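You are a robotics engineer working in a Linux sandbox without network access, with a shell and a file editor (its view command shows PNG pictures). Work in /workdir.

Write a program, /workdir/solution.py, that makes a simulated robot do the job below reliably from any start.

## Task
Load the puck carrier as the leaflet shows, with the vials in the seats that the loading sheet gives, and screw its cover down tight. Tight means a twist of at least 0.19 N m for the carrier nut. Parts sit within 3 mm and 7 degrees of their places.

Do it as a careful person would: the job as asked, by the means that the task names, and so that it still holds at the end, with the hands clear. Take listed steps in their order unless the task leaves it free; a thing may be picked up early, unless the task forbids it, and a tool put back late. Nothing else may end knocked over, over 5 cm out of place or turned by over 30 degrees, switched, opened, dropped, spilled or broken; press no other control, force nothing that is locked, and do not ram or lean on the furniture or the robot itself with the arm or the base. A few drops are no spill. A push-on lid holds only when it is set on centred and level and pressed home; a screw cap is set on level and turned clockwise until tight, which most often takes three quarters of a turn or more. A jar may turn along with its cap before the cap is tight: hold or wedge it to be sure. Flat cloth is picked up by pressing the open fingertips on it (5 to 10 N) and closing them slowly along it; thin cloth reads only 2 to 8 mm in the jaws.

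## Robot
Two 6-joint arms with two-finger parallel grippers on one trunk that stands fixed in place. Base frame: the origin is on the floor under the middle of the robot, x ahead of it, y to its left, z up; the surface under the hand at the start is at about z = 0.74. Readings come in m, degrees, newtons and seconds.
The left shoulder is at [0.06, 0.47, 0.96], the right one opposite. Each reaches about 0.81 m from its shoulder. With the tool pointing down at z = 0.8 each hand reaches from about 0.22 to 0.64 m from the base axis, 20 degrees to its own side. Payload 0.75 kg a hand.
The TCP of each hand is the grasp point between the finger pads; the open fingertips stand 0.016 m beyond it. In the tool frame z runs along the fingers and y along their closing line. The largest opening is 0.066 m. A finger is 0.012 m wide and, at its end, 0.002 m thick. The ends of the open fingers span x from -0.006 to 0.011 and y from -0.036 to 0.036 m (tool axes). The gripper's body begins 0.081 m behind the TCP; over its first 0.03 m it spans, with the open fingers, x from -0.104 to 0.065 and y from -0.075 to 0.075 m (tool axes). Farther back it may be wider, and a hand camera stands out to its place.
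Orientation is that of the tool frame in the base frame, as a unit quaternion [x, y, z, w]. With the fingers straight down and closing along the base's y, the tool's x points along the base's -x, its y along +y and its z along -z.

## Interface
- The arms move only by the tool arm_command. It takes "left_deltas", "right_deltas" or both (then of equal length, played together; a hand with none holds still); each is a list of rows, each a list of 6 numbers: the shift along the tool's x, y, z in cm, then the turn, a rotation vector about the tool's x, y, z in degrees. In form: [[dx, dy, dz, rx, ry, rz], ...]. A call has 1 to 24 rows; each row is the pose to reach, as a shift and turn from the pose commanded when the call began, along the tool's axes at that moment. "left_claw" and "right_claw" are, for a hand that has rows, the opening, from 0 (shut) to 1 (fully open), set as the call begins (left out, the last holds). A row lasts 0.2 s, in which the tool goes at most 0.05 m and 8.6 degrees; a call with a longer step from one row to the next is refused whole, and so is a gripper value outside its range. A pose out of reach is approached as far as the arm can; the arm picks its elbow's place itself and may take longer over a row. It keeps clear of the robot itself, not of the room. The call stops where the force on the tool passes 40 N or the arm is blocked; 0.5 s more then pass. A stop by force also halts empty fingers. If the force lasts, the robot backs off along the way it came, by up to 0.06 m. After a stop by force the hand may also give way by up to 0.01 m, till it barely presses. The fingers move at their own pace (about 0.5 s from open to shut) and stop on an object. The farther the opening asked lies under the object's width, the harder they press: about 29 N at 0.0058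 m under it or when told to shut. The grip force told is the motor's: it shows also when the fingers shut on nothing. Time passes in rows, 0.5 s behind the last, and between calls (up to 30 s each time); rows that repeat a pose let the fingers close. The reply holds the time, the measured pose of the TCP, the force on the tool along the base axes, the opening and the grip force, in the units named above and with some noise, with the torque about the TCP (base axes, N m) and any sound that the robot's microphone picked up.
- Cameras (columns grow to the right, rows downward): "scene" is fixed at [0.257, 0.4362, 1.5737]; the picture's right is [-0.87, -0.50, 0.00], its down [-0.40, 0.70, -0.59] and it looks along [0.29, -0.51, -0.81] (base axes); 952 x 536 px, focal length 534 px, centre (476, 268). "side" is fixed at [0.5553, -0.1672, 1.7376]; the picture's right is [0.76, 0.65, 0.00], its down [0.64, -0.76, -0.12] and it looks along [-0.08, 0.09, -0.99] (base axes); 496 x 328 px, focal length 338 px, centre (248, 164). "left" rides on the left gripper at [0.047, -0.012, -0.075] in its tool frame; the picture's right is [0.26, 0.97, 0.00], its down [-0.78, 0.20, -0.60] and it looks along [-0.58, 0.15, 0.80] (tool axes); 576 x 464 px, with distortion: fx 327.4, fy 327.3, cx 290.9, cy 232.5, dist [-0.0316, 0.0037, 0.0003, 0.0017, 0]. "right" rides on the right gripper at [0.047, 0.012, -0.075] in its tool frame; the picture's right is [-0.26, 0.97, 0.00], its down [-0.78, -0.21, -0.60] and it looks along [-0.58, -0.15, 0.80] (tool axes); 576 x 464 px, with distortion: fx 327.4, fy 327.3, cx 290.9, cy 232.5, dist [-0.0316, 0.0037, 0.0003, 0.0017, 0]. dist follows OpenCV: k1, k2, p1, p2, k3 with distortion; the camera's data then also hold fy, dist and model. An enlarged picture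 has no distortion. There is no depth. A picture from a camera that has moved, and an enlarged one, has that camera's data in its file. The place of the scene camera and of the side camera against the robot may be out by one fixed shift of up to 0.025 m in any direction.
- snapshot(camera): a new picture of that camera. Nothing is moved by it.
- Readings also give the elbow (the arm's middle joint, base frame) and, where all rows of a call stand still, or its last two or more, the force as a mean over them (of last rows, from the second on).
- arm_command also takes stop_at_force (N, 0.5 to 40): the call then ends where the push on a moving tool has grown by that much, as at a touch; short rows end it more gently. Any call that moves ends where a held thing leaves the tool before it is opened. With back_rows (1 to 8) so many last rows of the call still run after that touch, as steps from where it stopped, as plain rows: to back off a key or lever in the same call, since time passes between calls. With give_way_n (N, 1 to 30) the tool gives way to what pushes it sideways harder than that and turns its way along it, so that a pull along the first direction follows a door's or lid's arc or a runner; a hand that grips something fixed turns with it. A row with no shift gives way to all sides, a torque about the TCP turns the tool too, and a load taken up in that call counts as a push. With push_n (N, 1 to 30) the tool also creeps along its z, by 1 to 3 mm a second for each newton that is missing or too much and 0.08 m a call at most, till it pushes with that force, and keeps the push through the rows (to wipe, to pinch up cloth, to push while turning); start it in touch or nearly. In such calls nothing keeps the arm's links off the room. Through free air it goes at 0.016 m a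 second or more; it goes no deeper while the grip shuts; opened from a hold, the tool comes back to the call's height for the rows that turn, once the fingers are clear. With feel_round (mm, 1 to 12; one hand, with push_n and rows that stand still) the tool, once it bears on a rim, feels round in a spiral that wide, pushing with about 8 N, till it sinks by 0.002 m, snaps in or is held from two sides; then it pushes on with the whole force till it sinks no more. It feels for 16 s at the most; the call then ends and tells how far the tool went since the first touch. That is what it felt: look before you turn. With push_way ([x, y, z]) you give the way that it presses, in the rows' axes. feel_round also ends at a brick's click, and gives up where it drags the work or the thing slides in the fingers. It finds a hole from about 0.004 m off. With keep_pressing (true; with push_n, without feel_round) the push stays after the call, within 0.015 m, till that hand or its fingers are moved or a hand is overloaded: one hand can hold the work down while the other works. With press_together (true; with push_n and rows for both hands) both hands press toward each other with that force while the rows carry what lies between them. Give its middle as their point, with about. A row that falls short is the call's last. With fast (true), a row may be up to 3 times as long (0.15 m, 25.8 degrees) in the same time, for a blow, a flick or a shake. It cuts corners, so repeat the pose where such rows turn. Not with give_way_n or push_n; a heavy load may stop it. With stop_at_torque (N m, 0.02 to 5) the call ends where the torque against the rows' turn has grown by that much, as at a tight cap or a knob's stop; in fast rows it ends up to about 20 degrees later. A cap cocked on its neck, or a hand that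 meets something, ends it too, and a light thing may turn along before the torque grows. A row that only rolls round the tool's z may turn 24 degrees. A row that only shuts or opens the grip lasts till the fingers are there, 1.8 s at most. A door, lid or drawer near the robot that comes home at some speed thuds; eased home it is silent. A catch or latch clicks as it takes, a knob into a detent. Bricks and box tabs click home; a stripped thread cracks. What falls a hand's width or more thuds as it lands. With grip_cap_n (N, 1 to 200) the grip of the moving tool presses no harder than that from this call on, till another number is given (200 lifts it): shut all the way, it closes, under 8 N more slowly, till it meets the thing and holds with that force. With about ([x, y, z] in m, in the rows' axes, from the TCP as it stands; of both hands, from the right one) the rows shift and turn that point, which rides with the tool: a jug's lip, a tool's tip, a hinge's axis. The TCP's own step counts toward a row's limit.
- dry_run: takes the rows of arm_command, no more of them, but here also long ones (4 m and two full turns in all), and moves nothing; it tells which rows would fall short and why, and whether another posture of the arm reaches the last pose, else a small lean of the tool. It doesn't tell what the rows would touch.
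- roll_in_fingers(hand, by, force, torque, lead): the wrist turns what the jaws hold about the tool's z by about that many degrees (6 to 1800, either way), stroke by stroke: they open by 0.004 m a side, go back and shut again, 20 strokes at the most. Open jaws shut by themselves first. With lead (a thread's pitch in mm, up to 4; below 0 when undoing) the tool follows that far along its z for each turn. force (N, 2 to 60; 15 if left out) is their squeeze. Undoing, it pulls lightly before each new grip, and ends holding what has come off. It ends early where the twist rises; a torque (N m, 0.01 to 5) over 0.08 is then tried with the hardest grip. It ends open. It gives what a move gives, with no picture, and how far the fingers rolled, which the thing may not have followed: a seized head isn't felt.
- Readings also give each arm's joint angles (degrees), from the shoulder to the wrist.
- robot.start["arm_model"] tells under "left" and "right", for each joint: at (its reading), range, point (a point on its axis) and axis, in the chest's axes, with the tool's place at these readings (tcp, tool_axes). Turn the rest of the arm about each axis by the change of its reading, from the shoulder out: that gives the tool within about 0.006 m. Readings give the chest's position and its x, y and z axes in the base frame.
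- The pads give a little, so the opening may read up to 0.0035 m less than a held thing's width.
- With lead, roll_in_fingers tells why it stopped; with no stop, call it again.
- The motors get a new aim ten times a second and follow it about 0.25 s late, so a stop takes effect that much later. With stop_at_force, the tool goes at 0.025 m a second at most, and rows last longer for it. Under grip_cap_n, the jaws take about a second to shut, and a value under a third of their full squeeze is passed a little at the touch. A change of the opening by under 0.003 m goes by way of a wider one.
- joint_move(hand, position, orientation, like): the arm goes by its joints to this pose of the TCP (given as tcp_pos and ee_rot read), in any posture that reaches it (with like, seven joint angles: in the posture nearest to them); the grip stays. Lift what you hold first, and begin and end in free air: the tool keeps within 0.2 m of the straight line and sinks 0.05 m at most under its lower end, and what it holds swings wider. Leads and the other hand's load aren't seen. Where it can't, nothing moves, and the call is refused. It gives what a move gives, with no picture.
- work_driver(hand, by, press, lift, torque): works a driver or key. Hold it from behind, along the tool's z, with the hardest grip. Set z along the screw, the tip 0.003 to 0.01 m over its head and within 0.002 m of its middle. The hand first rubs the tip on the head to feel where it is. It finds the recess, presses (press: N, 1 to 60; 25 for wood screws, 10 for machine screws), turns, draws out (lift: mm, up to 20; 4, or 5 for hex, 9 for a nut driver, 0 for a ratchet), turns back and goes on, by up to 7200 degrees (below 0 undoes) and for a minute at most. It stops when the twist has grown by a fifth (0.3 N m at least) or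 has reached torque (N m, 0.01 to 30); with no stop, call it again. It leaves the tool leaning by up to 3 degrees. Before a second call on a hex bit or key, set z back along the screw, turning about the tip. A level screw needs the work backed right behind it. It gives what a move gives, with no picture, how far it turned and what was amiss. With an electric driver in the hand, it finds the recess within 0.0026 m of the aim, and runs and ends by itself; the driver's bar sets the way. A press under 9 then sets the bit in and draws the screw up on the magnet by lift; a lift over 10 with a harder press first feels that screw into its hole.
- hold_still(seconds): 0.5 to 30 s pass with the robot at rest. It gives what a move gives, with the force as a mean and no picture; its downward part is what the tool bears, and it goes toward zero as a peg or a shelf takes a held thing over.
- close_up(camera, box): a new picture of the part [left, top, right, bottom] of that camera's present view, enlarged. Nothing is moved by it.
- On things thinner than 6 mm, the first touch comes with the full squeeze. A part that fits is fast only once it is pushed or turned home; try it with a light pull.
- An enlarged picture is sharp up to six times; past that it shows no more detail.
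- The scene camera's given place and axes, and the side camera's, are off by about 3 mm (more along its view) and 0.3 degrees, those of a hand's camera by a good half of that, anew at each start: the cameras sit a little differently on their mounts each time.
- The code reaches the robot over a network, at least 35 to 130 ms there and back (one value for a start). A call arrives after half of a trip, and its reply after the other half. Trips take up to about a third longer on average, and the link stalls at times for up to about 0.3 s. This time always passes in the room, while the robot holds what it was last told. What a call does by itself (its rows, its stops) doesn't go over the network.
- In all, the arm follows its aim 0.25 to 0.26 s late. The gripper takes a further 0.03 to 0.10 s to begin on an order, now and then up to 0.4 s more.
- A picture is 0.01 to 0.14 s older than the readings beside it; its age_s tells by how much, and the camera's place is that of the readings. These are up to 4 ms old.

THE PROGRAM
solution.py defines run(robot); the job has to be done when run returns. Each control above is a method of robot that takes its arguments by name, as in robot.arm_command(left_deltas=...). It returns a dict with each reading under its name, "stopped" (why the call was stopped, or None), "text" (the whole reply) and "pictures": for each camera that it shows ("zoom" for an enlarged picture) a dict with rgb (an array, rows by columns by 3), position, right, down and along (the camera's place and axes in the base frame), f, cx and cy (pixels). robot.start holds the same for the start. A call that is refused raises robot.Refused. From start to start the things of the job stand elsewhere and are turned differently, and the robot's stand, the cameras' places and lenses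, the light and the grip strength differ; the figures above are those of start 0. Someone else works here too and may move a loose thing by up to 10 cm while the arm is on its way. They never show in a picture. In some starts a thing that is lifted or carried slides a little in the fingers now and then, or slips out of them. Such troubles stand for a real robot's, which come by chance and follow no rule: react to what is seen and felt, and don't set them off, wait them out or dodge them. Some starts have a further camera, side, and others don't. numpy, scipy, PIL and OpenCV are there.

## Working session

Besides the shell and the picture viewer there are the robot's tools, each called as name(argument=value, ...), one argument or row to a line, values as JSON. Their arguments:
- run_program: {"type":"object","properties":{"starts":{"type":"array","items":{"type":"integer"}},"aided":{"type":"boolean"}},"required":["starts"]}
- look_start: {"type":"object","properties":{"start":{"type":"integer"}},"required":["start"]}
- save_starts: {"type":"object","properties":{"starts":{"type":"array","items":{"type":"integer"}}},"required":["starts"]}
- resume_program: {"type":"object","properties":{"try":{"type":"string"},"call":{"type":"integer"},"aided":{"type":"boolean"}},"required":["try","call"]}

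Start 0 reads:
clock: 0.0
left_tcp_pos: [0.2776, 0.0824, 1.0697]
left_ee_rot: [0.002, 1.0, 0.01, -0.006]
left_wrist_force: [-0.4, 0.3, -0.9]
left_moment: [0.01, 0.03, 0.02]
left_gripper_width: 0.0659
left_gripper_force: 0.1
left_joint angles: [60.7, 18.6, 0.0, 62.9, 0.1, 99.8, 60.4]
left_elbow: [0.134, 0.3372, 1.2245]
right_tcp_pos: [0.3598, -0.2124, 1.0581]
right_ee_rot: [-0.001, 1.0, -0.007, -0.008]
right_wrist_force: [-0.1, 0.5, -0.4]
right_moment: [-0.01, 0.01, -0.01]
right_gripper_width: 0.066
right_gripper_force: 0.0
right_joint angles: [40.7, 7.8, 0.0, 80.6, 0.0, 92.9, 40.5]
right_elbow: [0.1386, -0.404, 1.2488]
chest position: [-0.0001, -0.0, 0.9601]
chest axes: [[1.0, 0.0, 0.0], [0.0, 1.0, 0.0], [0.0, 0.0, 1.0]]
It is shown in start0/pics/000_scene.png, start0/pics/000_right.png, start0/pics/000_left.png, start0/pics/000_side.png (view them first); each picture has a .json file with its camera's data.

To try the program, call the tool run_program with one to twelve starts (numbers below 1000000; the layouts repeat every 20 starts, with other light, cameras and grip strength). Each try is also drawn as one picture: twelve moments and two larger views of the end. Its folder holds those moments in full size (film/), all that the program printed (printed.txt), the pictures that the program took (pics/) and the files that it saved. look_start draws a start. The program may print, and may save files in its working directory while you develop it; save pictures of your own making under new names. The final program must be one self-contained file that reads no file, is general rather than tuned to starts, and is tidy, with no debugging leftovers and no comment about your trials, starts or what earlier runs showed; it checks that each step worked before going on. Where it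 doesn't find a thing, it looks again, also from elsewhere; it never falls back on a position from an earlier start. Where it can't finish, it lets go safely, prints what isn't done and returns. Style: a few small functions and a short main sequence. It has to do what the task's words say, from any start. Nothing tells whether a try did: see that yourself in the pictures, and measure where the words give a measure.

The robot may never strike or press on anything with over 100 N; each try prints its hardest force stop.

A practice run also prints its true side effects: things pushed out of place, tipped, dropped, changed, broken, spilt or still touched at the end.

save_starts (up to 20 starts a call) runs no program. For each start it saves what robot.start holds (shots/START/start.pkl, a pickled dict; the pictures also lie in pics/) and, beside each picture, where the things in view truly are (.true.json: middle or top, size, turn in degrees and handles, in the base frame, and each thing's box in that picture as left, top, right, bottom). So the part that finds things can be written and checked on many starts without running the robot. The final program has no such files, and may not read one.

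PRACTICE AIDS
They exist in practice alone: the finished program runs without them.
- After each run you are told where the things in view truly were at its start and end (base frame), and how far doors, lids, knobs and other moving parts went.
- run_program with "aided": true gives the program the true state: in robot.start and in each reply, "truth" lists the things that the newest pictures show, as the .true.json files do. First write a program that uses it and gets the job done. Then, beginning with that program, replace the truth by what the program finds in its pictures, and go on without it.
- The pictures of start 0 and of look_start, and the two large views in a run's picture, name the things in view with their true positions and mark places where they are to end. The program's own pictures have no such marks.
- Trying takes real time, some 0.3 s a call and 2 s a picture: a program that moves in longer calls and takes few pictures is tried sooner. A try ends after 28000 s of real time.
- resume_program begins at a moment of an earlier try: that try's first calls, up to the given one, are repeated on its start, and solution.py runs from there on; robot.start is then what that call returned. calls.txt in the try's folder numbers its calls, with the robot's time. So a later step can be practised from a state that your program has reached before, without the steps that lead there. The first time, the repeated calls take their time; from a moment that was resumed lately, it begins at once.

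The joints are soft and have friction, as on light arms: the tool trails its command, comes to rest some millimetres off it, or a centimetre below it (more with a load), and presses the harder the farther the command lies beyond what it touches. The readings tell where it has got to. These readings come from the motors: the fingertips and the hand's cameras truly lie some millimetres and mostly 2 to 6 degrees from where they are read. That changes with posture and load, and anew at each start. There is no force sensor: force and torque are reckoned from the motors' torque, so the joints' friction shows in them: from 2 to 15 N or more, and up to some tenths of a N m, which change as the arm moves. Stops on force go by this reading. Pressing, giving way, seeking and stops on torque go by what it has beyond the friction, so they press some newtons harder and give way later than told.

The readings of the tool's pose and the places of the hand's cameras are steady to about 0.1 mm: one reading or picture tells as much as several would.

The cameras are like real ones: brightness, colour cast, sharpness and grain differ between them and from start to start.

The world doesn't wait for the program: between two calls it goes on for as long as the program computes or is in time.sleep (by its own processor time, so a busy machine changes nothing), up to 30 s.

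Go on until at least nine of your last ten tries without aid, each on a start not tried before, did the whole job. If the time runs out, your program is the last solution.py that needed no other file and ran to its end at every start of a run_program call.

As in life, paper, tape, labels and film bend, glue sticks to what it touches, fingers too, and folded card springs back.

```bash
cd /workdir; ls -laR . | head -50; cat start0/pics/*.json; nproc; python3 -c "import cv2, scipy, numpy; print(cv2.__version__, scipy.__version__, numpy.__version__)"
```

```text
.:
total 16
drwxr-xr-x  4 agent agent 4096 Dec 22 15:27 .
drwxr-xr-x 22 root  root  4096 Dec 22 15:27 ..
drwxr-xr-x  2 agent agent 4096 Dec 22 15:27 pics
drwxr-xr-x  3 agent agent 4096 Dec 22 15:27 start0

./pics:
total 8
drwxr-xr-x 2 agent agent 4096 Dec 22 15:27 .
drwxr-xr-x 4 agent agent 4096 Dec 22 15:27 ..

./start0:
total 12
drwxr-xr-x 3 agent agent 4096 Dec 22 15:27 .
drwxr-xr-x 4 agent agent 4096 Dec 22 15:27 ..
drwxr-xr-x 2 agent agent 4096 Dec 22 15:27 pics

./start0/pics:
total 1524
drwxr-xr-x 2 agent agent   4096 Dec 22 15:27 .
drwxr-xr-x 3 agent agent   4096 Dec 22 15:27 ..
-rw-r--r-- 1 agent agent    275 Jan  1  1970 000_left.json
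-rw-r--r-- 1 agent agent 293297 Jan  1  1970 000_left.png
-rw-r--r-- 1 agent agent    278 Jan  1  1970 000_right.json
-rw-r--r-- 1 agent agent 324066 Jan  1  1970 000_right.png
-rw-r--r-- 1 agent agent    193 Jan  1  1970 000_scene.json
-rw-r--r-- 1 agent agent 685247 Jan  1  1970 000_scene.png
-rw-r--r-- 1 agent agent    198 Jan  1  1970 000_side.json
-rw-r--r-- 1 agent agent 222177 Jan  1  1970 000_side.png
{"position": [0.2315, 0.069, 1.1457], "right": [-0.2519, 0.9675, 0.0208], "down": [0.7832, 0.1913, 0.5917], "along": [0.5685, 0.1653, -0.8059], "f": 327.4, "cx": 290.9, "cy": 232.5, "fy": 327.3, "dist": [-0.0316, 0.0037, 0.0003, 0.0017, 0], "model": "radial", "age_s": 0.048}{"position": [0.3142, -0.1983, 1.1338], "right": [0.2535, 0.9672, -0.0185], "down": [0.7855, -0.1946, 0.5875], "along": [0.5646, -0.1634, -0.809], "f": 327.4, "cx": 290.9, "cy": 232.5, "fy": 327.3, "dist": [-0.0316, 0.0037, 0.0003, 0.0017, 0], "model": "radial", "age_s": 0.035}{"position": [0.257, 0.4362, 1.5737], "right": [-0.866, -0.5, 0.0], "down": [-0.4046, 0.7007, -0.5877], "along": [0.2939, -0.509, -0.8091], "f": 533.8, "cx": 476.0, "cy": 268.0, "age_s": 0.045}{"position": [0.5553, -0.1672, 1.7376], "right": [0.7621, 0.6474, 0.0], "down": [0.6424, -0.7563, -0.1239], "along": [-0.0802, 0.0944, -0.9923], "f": 338.2, "cx": 248.0, "cy": 164.0, "age_s": 0.061}2
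4.12.0 1.16.1 2.3.5
```

View /workdir/start0/pics/000_scene.png

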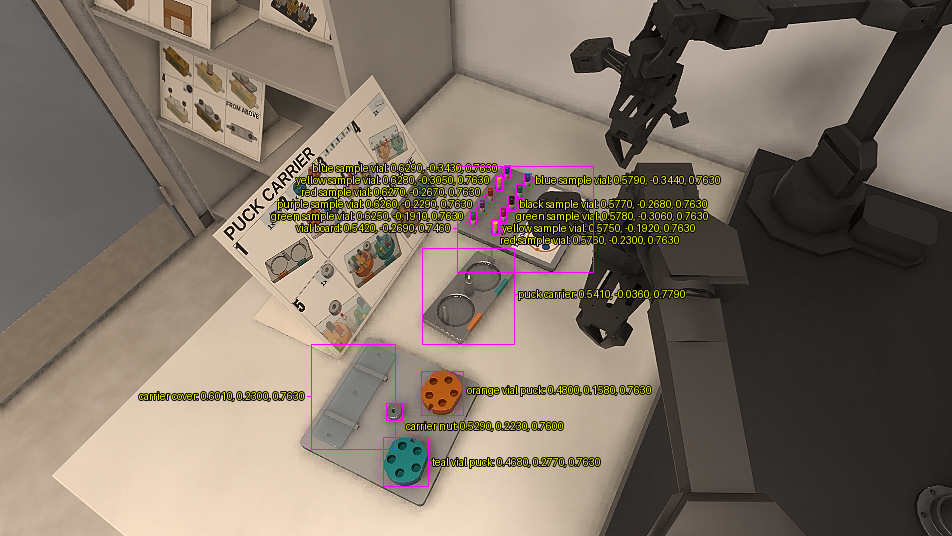

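View /workdir/start0/pics/000_right.png

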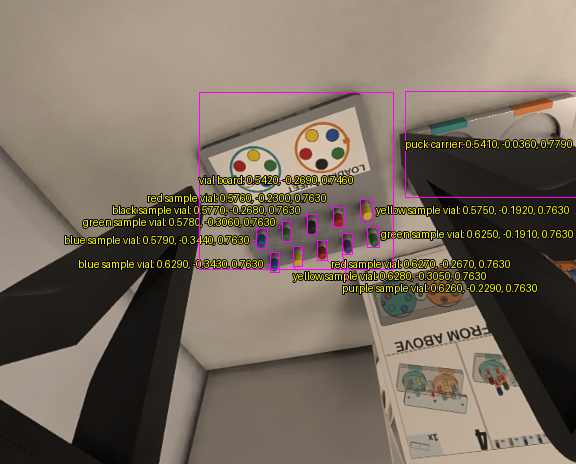

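View /workdir/start0/pics/000_left.png

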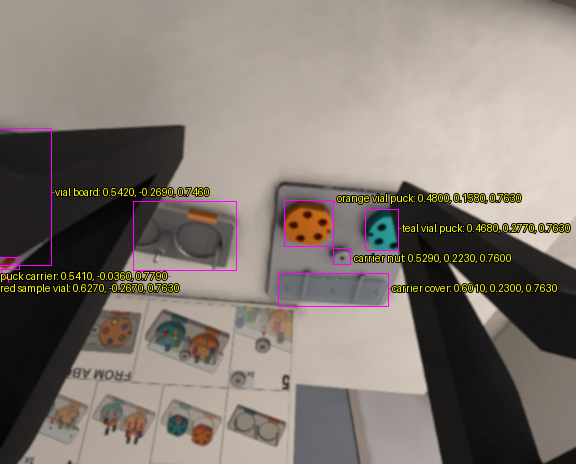

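View /workdir/start0/pics/000_side.png

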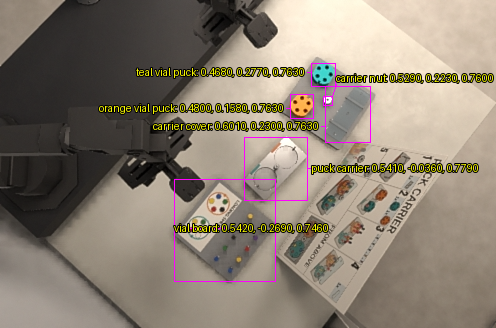

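save_starts(
  starts=[0,1,2,3,4,5,6,7,8,9,10,11,12,13,14,15,16,17,18,19],
)

```text
shots/0: start.pkl, pics/000_scene.true.json, pics/000_right.true.json, pics/000_left.true.json, pics/000_side.true.json
shots/1: start.pkl, pics/000_scene.true.json, pics/000_right.true.json, pics/000_left.true.json, pics/000_side.true.json
shots/2: start.pkl, pics/000_scene.true.json, pics/000_right.true.json, pics/000_left.true.json, pics/000_side.true.json
shots/3: start.pkl, pics/000_scene.true.json, pics/000_right.true.json, pics/000_left.true.json, pics/000_side.true.json
shots/4: start.pkl, pics/000_scene.true.json, pics/000_right.true.json, pics/000_left.true.json, pics/000_side.true.json
shots/5: start.pkl, pics/000_scene.true.json, pics/000_right.true.json, pics/000_left.true.json, pics/000_side.true.json
shots/6: start.pkl, pics/000_scene.true.json, pics/000_right.true.json, pics/000_left.true.json, pics/000_side.true.json
shots/7: start.pkl, pics/000_scene.true.json, pics/000_right.true.json, pics/000_left.true.json, pics/000_side.true.json
shots/8: start.pkl, pics/000_scene.true.json, pics/000_right.true.json, pics/000_left.true.json, pics/000_side.true.json
shots/9: start.pkl, pics/000_scene.true.json, pics/000_right.true.json, pics/000_left.true.json, pics/000_side.true.json
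shots/10: start.pkl, pics/000_scene.true.json, pics/000_right.true.json, pics/000_left.true.json, pics/000_side.true.json
shots/11: start.pkl, pics/000_scene.true.json, pics/000_right.true.json, pics/000_left.true.json, pics/000_side.true.json
shots/12: start.pkl, pics/000_scene.true.json, pics/000_right.true.json, pics/000_left.true.json, pics/000_side.true.json
shots/13: start.pkl, pics/000_scene.true.json, pics/000_right.true.json, pics/000_left.true.json, pics/000_side.true.json
shots/14: start.pkl, pics/000_scene.true.json, pics/000_right.true.json, pics/000_left.true.json, pics/000_side.true.json
shots/15: start.pkl, pics/000_scene.true.json, pics/000_right.true.json, pics/000_left.true.json, pics/000_side.true.json
shots/16: start.pkl, pics/000_scene.true.json, pics/000_right.true.json, pics/000_left.true.json, pics/000_side.true.json
shots/17: start.pkl, pics/000_scene.true.json, pics/000_right.true.json, pics/000_left.true.json, pics/000_side.true.json
shots/18: start.pkl, pics/000_scene.true.json, pics/000_right.true.json, pics/000_left.true.json, pics/000_side.true.json
shots/19: start.pkl, pics/000_scene.true.json, pics/000_right.true.json, pics/000_left.true.json, pics/000_side.true.json
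```

```bash
cd /workdir; ls shots/0 shots/0/pics; cat shots/0/pics/000_scene.true.json; python3 -c "
import pickle
s=pickle.load(open('shots/0/start.pkl','rb'))
for k,v in s.items():
    if k!='pictures': print(k,':',v)
for k,v in s['pictures'].items(): print(k,{a:(b if a!='rgb' else b.shape) for a,b in v.items()})
"
```

```text
shots/0:
pics
start.pkl

shots/0/pics:
000_left.json
000_left.png
000_left.true.json
000_right.json
000_right.png
000_right.true.json
000_scene.json
000_scene.png
000_scene.true.json
000_side.json
000_side.png
000_side.true.json
{"time_s": 0.0, "things": [{"name": "puck carrier", "centre": [0.541, -0.036, 0.779], "size": [0.184, 0.088, 0.078], "yaw": -94.0, "tilt": 0, "foot_top_z": [0.74, 0.818], "box": [422, 248, 514, 344]}, {"name": "orange vial puck", "centre": [0.48, 0.158, 0.763], "size": [0.067, 0.058, 0.022], "yaw": 89.0, "tilt": 0, "foot_top_z": [0.752, 0.774], "box": [421, 371, 463, 415]}, {"name": "teal vial puck", "centre": [0.468, 0.277, 0.763], "size": [0.067, 0.058, 0.022], "yaw": -79.0, "tilt": 0, "foot_top_z": [0.752, 0.774], "box": [383, 437, 428, 486]}, {"name": "red sample vial", "centre": [0.627, -0.267, 0.763], "size": [0.012, 0.012, 0.04], "yaw": 91.0, "tilt": 0, "foot_top_z": [0.743, 0.783], "box": [487, 187, 493, 201]}, {"name": "yellow sample vial", "centre": [0.575, -0.192, 0.763], "size": [0.012, 0.012, 0.04], "yaw": 91.0, "tilt": 0, "foot_top_z": [0.743, 0.783], "box": [492, 220, 498, 234]}, {"name": "blue sample vial", "centre": [0.579, -0.344, 0.763], "size": [0.012, 0.012, 0.04], "yaw": 91.0, "tilt": 0, "foot_top_z": [0.743, 0.783], "box": [524, 173, 531, 187]}, {"name": "green sample vial", "centre": [0.625, -0.191, 0.763], "size": [0.012, 0.012, 0.04], "yaw": 91.0, "tilt": 0, "foot_top_z": [0.743, 0.783], "box":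 [470, 211, 476, 225]}, {"name": "black sample vial", "centre": [0.577, -0.268, 0.763], "size": [0.012, 0.012, 0.04], "yaw": 91.0, "tilt": 0, "foot_top_z": [0.743, 0.783], "box": [508, 195, 515, 210]}, {"name": "green sample vial", "centre": [0.578, -0.306, 0.763], "size": [0.012, 0.012, 0.04], "yaw": 91.0, "tilt": 0, "foot_top_z": [0.743, 0.783], "box": [516, 184, 523, 198]}, {"name": "blue sample vial", "centre": [0.629, -0.343, 0.763], "size": [0.012, 0.012, 0.04], "yaw": 91.0, "tilt": 0, "foot_top_z": [0.743, 0.783], "box": [504, 165, 510, 179]}, {"name": "red sample vial", "centre": [0.576, -0.23, 0.763], "size": [0.012, 0.012, 0.04], "yaw": 91.0, "tilt": 0, "foot_top_z": [0.743, 0.783], "box": [500, 207, 506, 222]}, {"name": "yellow sample vial", "centre": [0.628, -0.305, 0.763], "size": [0.012, 0.012, 0.04], "yaw": 91.0, "tilt": 0, "foot_top_z": [0.743, 0.783], "box": [496, 176, 502, 190]}, {"name": "carrier cover", "centre": [0.601, 0.23, 0.763], "size": [0.174, 0.056, 0.008], "yaw": -85.0, "tilt": 0, "foot_top_z": [0.759, 0.767], "box": [311, 344, 395, 449]}, {"name": "carrier nut", "centre": [0.529, 0.223, 0.76], "size": [0.025, 0.025, 0.016], "yaw": 95.0, "tilt": 0, "foot_top_z": [0.752, 0.768], "box": [386, 403, 402, 420]}, {"name": "vial board", "centre": [0.542, -0.269, 0.746], "size": [0.21, 0.22, 0.012], "yaw": -89.0, "tilt": 0, "foot_top_z": [0.74, 0.752], "box": [457, 166, 593, 272]}, {"name": "purple sample vial", "centre": [0.626, -0.229, 0.763], "size": [0.012, 0.012, 0.04], "yaw": 91.0, "tilt": 0, "foot_top_z": [0.743, 0.783], "box": [479, 199, 485, 213]}]}stopped : None
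text : clock: 0.0
left_tcp_pos: [0.2776, 0.0824, 1.0697]
left_ee_rot: [0.002, 1.0, 0.01, -0.006]
left_wrist_force: [-0.4, 0.3, -0.9]
left_moment: [0.01, 0.03, 0.02]
left_gripper_width: 0.0659
left_gripper_force: 0.1
left_joint angles: [60.7, 18.6, 0.0, 62.9, 0.1, 99.8, 60.4]
left_elbow: [0.134, 0.3372, 1.2245]
right_tcp_pos: [0.3598, -0.2124, 1.0581]
right_ee_rot: [-0.001, 1.0, -0.007, -0.008]
right_wrist_force: [-0.1, 0.5, -0.4]
right_moment: [-0.01, 0.01, -0.01]
right_gripper_width: 0.066
right_gripper_force: 0.0
right_joint angles: [40.7, 7.8, 0.0, 80.6, 0.0, 92.9, 40.5]
right_elbow: [0.1386, -0.404, 1.2488]
chest position: [-0.0001, -0.0, 0.9601]
chest axes: [[1.0, 0.0, 0.0], [0.0, 1.0, 0.0], [0.0, 0.0, 1.0]]
clock : 0.0
left_tcp_pos : [0.2776, 0.0824, 1.0697]
left_ee_rot : [0.002, 1.0, 0.01, -0.006]
left_wrist_force : [-0.4, 0.3, -0.9]
left_moment : [0.01, 0.03, 0.02]
left_gripper_width : 0.0659
left_gripper_force : 0.1
left_joint angles : [60.7, 18.6, 0.0, 62.9, 0.1, 99.8, 60.4]
left_elbow : [0.134, 0.3372, 1.2245]
right_tcp_pos : [0.3598, -0.2124, 1.0581]
right_ee_rot : [-0.001, 1.0, -0.007, -0.008]
right_wrist_force : [-0.1, 0.5, -0.4]
right_moment : [-0.01, 0.01, -0.01]
right_gripper_width : 0.066
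right_gripper_force : 0.0
right_joint angles : [40.7, 7.8, 0.0, 80.6, 0.0, 92.9, 40.5]
right_elbow : [0.1386, -0.404, 1.2488]
chest position : [-0.0001, -0.0, 0.9601]
chest axes : [[1.0, 0.0, 0.0], [0.0, 1.0, 0.0], [0.0, 0.0, 1.0]]
arm_model : {'left': {'at': [60.66, 18.63, 0.01, 62.91, 0.06, 99.79, 60.38], 'range': [[-175.0, 175.0], [-104.0, 70.0], [0.0, 0.0], [2.0, 178.0], [-175.0, 175.0], [-105.0, 126.0], [-175.0, 175.0]], 'point': [[0.06, 0.47, -0.048], [0.06, 0.47, 0.0], [0.06, 0.47, 0.0], [0.1346, 0.3373, 0.2653], [0.2315, 0.1648, 0.2947], [0.28, 0.0786, 0.3094], [0.2787, 0.0806, 0.2047]], 'axis': [[0.0, 0.0, -1.0], [0.8718, 0.4899, 0.0], [0.0, 0.0, 0.0], [0.8718, 0.4899, 0.0], [-0.4846, 0.8623, -0.1472], [0.8718, 0.4898, -0.0009], [0.0122, -0.0197, 0.9997]], 'slides': [False, False, False, False, False, False, False], 'tcp': [0.2776, 0.0825, 0.1097], 'tool_axes': [[-0.9999, 0.0043, 0.0115], [0.0045, 0.9998, 0.0197], [-0.0114, 0.0197, -0.9997]]}, 'right': {'at': [40.65, 7.79, 0.0, 80.56, 0.05, 92.9, 40.49], 'range': [[-175.0, 175.0], [-104.0, 70.0], [0.0, 0.0], [2.0, 178.0], [-175.0, 175.0], [-105.0, 126.0], [-175.0, 175.0]], 'point': [[0.06, -0.47, -0.0481], [0.06, -0.47, 0.0], [0.06, -0.47, 0.0], [0.1356, -0.4051, 0.2892], [0.2873, -0.2748, 0.2949], [0.3631, -0.2097, 0.2978], [0.3613, -0.2111, 0.1931]], 'axis': [[0.0, 0.0, 1.0], [-0.6515, 0.7587, 0.0], [0.0, 0.0, 0.0], [-0.6515, 0.7587, 0.0], [0.7584, 0.6512, 0.0288], [-0.6515, 0.7587, 0.0008], [-0.0171, -0.0136, -0.9998]], 'slides': [False, False, False, False, False, False, False], 'tcp': [0.3598, -0.2124, 0.0981], 'tool_axes': [[-0.9999, -0.002, 0.0163], [-0.0022, 0.9999, -0.0136], [-0.0163, -0.0136, -0.9998]]}}
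scene {'position': array([0.257 , 0.4362, 1.5737]), 'right': array([-0.866, -0.5  ,  0.   ]), 'down': array([-0.4046,  0.7007, -0.5877]), 'along': array([ 0.2939, -0.509 , -0.8091]), 'f': 533.8, 'cx': 476.0, 'cy': 268.0, 'age_s': 0.045, 'rgb': (536, 952, 3)}
right {'position': array([ 0.3142, -0.1983,  1.1338]), 'right': array([ 0.2535,  0.9672, -0.0185]), 'down': array([ 0.7855, -0.1946,  0.5875]), 'along': array([ 0.5646, -0.1634, -0.809 ]), 'f': 327.4, 'cx': 290.9, 'cy': 232.5, 'fy': 327.3, 'dist': array([-0.0316,  0.0037,  0.0003,  0.0017,  0.    ]), 'model': 'radial', 'age_s': 0.035, 'rgb': (464, 576, 3)}
left {'position': array([0.2315, 0.069 , 1.1457]), 'right': array([-0.2519,  0.9675,  0.0208]), 'down': array([0.7832, 0.1913, 0.5917]), 'along': array([ 0.5685,  0.1653, -0.8059]), 'f': 327.4, 'cx': 290.9, 'cy': 232.5, 'fy': 327.3, 'dist': array([-0.0316,  0.0037,  0.0003,  0.0017,  0.    ]), 'model': 'radial', 'age_s': 0.048, 'rgb': (464, 576, 3)}
side {'position': array([ 0.5553, -0.1672,  1.7376]), 'right': array([0.7621, 0.6474, 0.    ]), 'down': array([ 0.6424, -0.7563, -0.1239]), 'along': array([-0.0802,  0.0944, -0.9923]), 'f': 338.2, 'cx': 248.0, 'cy': 164.0, 'age_s': 0.061, 'rgb': (328, 496, 3)}
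```

```bash
cd /workdir; mkdir -p w; cat > w/mont.py <<'E'
import pickle,cv2,numpy as np
ims=[]
for i in range(20):
    s=pickle.load(open(f'shots/{i}/start.pkl','rb'))
    p=s['pictures']
    print(i,{k:(v['rgb'].shape[:2],round(v['f']),np.round(v['position'],2).tolist()) for k,v in p.items()}, s['left_tcp_pos'], s['right_tcp_pos'])
    im=cv2.resize(p['scene']['rgb'][:,:,::-1],(640,360),interpolation=cv2.INTER_AREA).copy()
    cv2.putText(im,str(i),(5,25),0,1,(0,0,255),2)
    ims.append(im)
for k in range(0,20,9):
    a=ims[k:k+9]
    while len(a)<9:a.append(np.zeros_like(ims[0]))
    cv2.imwrite(f'w/m{k}.png',np.vstack([np.hstack(a[j*3:j*3+3]) for j in range(3)]))
E
python3 w/mont.py
```

```text
0 {'scene': ((536, 952), 534, [0.26, 0.44, 1.57]), 'right': ((464, 576), 327, [0.31, -0.2, 1.13]), 'left': ((464, 576), 327, [0.23, 0.07, 1.15]), 'side': ((328, 496), 338, [0.56, -0.17, 1.74])} [0.2776, 0.0824, 1.0697] [0.3598, -0.2124, 1.0581]
1 {'scene': ((536, 952), 736, [0.03, 0.91, 1.49]), 'right': ((464, 576), 327, [0.31, -0.21, 1.11]), 'left': ((464, 576), 327, [0.29, 0.09, 1.09]), 'side': ((328, 496), 356, [0.43, -0.03, 1.76])} [0.3378, 0.1024, 1.0162] [0.352, -0.225, 1.039]
2 {'scene': ((536, 952), 557, [0.24, 0.58, 1.47]), 'right': ((464, 576), 327, [0.32, -0.19, 1.06]), 'left': ((464, 576), 327, [0.24, 0.05, 1.13]), 'side': ((328, 496), 448, [0.29, 0.03, 1.75])} [0.282, 0.0646, 1.0574] [0.3665, -0.1992, 0.9876]
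3 {'scene': ((536, 952), 565, [0.29, 0.6, 1.45]), 'right': ((464, 576), 327, [0.29, -0.23, 1.1]), 'left': ((464, 576), 327, [0.3, 0.07, 1.08]), 'side': ((328, 496), 451, [0.12, 0.23, 2.03])} [0.3436, 0.0802, 1.0037] [0.3361, -0.2485, 1.0289]
4 {'scene': ((536, 952), 736, [0.02, 0.85, 1.52]), 'right': ((464, 576), 327, [0.41, -0.31, 1.09]), 'left': ((464, 576), 327, [0.23, 0.07, 1.14]), 'side': ((328, 496), 339, [0.31, 0.2, 1.69])} [0.2782, 0.08, 1.0592] [0.4599, -0.3222, 1.0117]
5 {'scene': ((536, 952), 528, [0.32, 0.46, 1.55]), 'right': ((464, 576), 327, [0.31, -0.21, 1.14]), 'left': ((464, 576), 327, [0.29, 0.08, 1.04]), 'side': ((328, 496), 435, [0.71, -0.01, 1.71])} [0.3405, 0.0903, 0.9652] [0.353, -0.2222, 1.0656]
6 {'scene': ((536, 952), 736, [1.09, 0.14, 1.47]), 'right': ((464, 576), 327, [0.35, -0.31, 1.11]), 'left': ((464, 576), 327, [0.29, 0.08, 1.04]), 'side': ((328, 496), 379, [0.29, 0.07, 1.73])} [0.3406, 0.0935, 0.9659] [0.4005, -0.3204, 1.0366]
7 {'scene': ((536, 952), 583, [0.24, 0.62, 1.33]), 'right': ((464, 576), 327, [0.3, -0.22, 1.16]), 'left': ((464, 576), 327, [0.3, 0.05, 1.06]), 'side': ((328, 496), 423, [0.25, 0.09, 1.69])} [0.3476, 0.0613, 0.9862] [0.3457, -0.2359, 1.0811]
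8 {'scene': ((536, 952), 736, [1.06, -0.07, 1.53]), 'right': ((464, 576), 327, [0.28, -0.25, 1.14]), 'left': ((464, 576), 327, [0.3, 0.08, 1.08]), 'side': ((328, 496), 451, [0.23, -0.5, 1.56])} [0.3415, 0.0893, 1.0022] [0.3229, -0.2657, 1.0653]
9 {'scene': ((536, 952), 718, [1.07, 0.18, 1.48]), 'right': ((464, 576), 327, [0.34, -0.29, 1.14]), 'left': ((464, 576), 327, [0.24, 0.04, 1.13]), 'side': ((328, 496), 451, [0.29, -0.09, 1.73])} [0.2847, 0.0518, 1.0499] [0.3809, -0.3079, 1.0624]
10 {'scene': ((536, 952), 538, [0.25, 0.4, 1.6]), 'right': ((464, 576), 327, [0.28, -0.25, 1.16]), 'left': ((464, 576), 327, [0.24, 0.04, 1.13]), 'side': ((328, 496), 451, [0.78, -0.06, 1.71])} [0.285, 0.0521, 1.0586] [0.3265, -0.2615, 1.083]
11 {'scene': ((536, 952), 596, [0.17, 0.64, 1.38]), 'right': ((464, 576), 327, [0.32, -0.19, 1.07]), 'left': ((464, 576), 327, [0.23, 0.07, 1.13]), 'side': ((328, 496), 451, [0.1, -0.23, 2.05])} [0.2781, 0.0794, 1.0519] [0.3647, -0.2027, 0.9924]
12 {'scene': ((536, 952), 577, [0.36, 0.66, 1.36]), 'right': ((464, 576), 327, [0.36, -0.27, 1.08]), 'left': ((464, 576), 327, [0.29, 0.08, 1.08]), 'side': ((328, 496), 451, [0.17, 0.29, 2.02])} [0.3403, 0.0956, 0.999] [0.402, -0.279, 1.0009]
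13 {'scene': ((536, 952), 543, [0.26, 0.41, 1.6]), 'right': ((464, 576), 327, [0.36, -0.3, 1.07]), 'left': ((464, 576), 327, [0.23, 0.07, 1.16]), 'side': ((328, 496), 451, [0.7, -0.04, 1.73])} [0.2762, 0.0873, 1.0809] [0.4042, -0.3122, 0.9937]
14 {'scene': ((536, 952), 576, [0.21, 0.61, 1.37]), 'right': ((464, 576), 327, [0.26, -0.17, 1.16]), 'left': ((464, 576), 327, [0.3, 0.07, 1.1]), 'side': ((328, 496), 347, [0.32, 0.09, 1.73])} [0.3445, 0.081, 1.0211] [0.3049, -0.18, 1.0837]
15 {'scene': ((536, 952), 560, [0.38, 0.66, 1.38]), 'right': ((464, 576), 327, [0.36, -0.27, 1.09]), 'left': ((464, 576), 327, [0.3, 0.04, 1.04]), 'side': ((328, 496), 451, [-0.05, 0.85, 2.13])} [0.3484, 0.0524, 0.9645] [0.4011, -0.2796, 1.0173]
16 {'scene': ((536, 952), 666, [0.98, 0.5, 1.33]), 'right': ((464, 576), 327, [0.26, -0.17, 1.15]), 'left': ((464, 576), 327, [0.3, 0.06, 1.04]), 'side': ((328, 496), 426, [0.24, 0.15, 1.69])} [0.3448, 0.0731, 0.9651] [0.3046, -0.1794, 1.0704]
17 {'scene': ((536, 952), 608, [0.23, 0.63, 1.32]), 'right': ((464, 576), 327, [0.25, -0.18, 1.17]), 'left': ((464, 576), 327, [0.3, 0.07, 1.07]), 'side': ((328, 496), 451, [0.13, 0.1, 2.03])} [0.3437, 0.0816, 0.997] [0.2989, -0.1893, 1.0963]
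18 {'scene': ((536, 952), 538, [0.24, 0.4, 1.6]), 'right': ((464, 576), 327, [0.37, -0.23, 1.07]), 'left': ((464, 576), 327, [0.24, 0.04, 1.13]), 'side': ((328, 496), 451, [0.58, 0.05, 2.1])} [0.2843, 0.0515, 1.0581] [0.4176, -0.2427, 0.9916]
19 {'scene': ((536, 952), 616, [0.2, 0.64, 1.32]), 'right': ((464, 576), 327, [0.34, -0.23, 1.13]), 'left': ((464, 576), 327, [0.29, 0.09, 1.11]), 'side': ((328, 496), 389, [0.29, 0.08, 1.72])} [0.3375, 0.1041, 1.0304] [0.3873, -0.2457, 1.0579]
```

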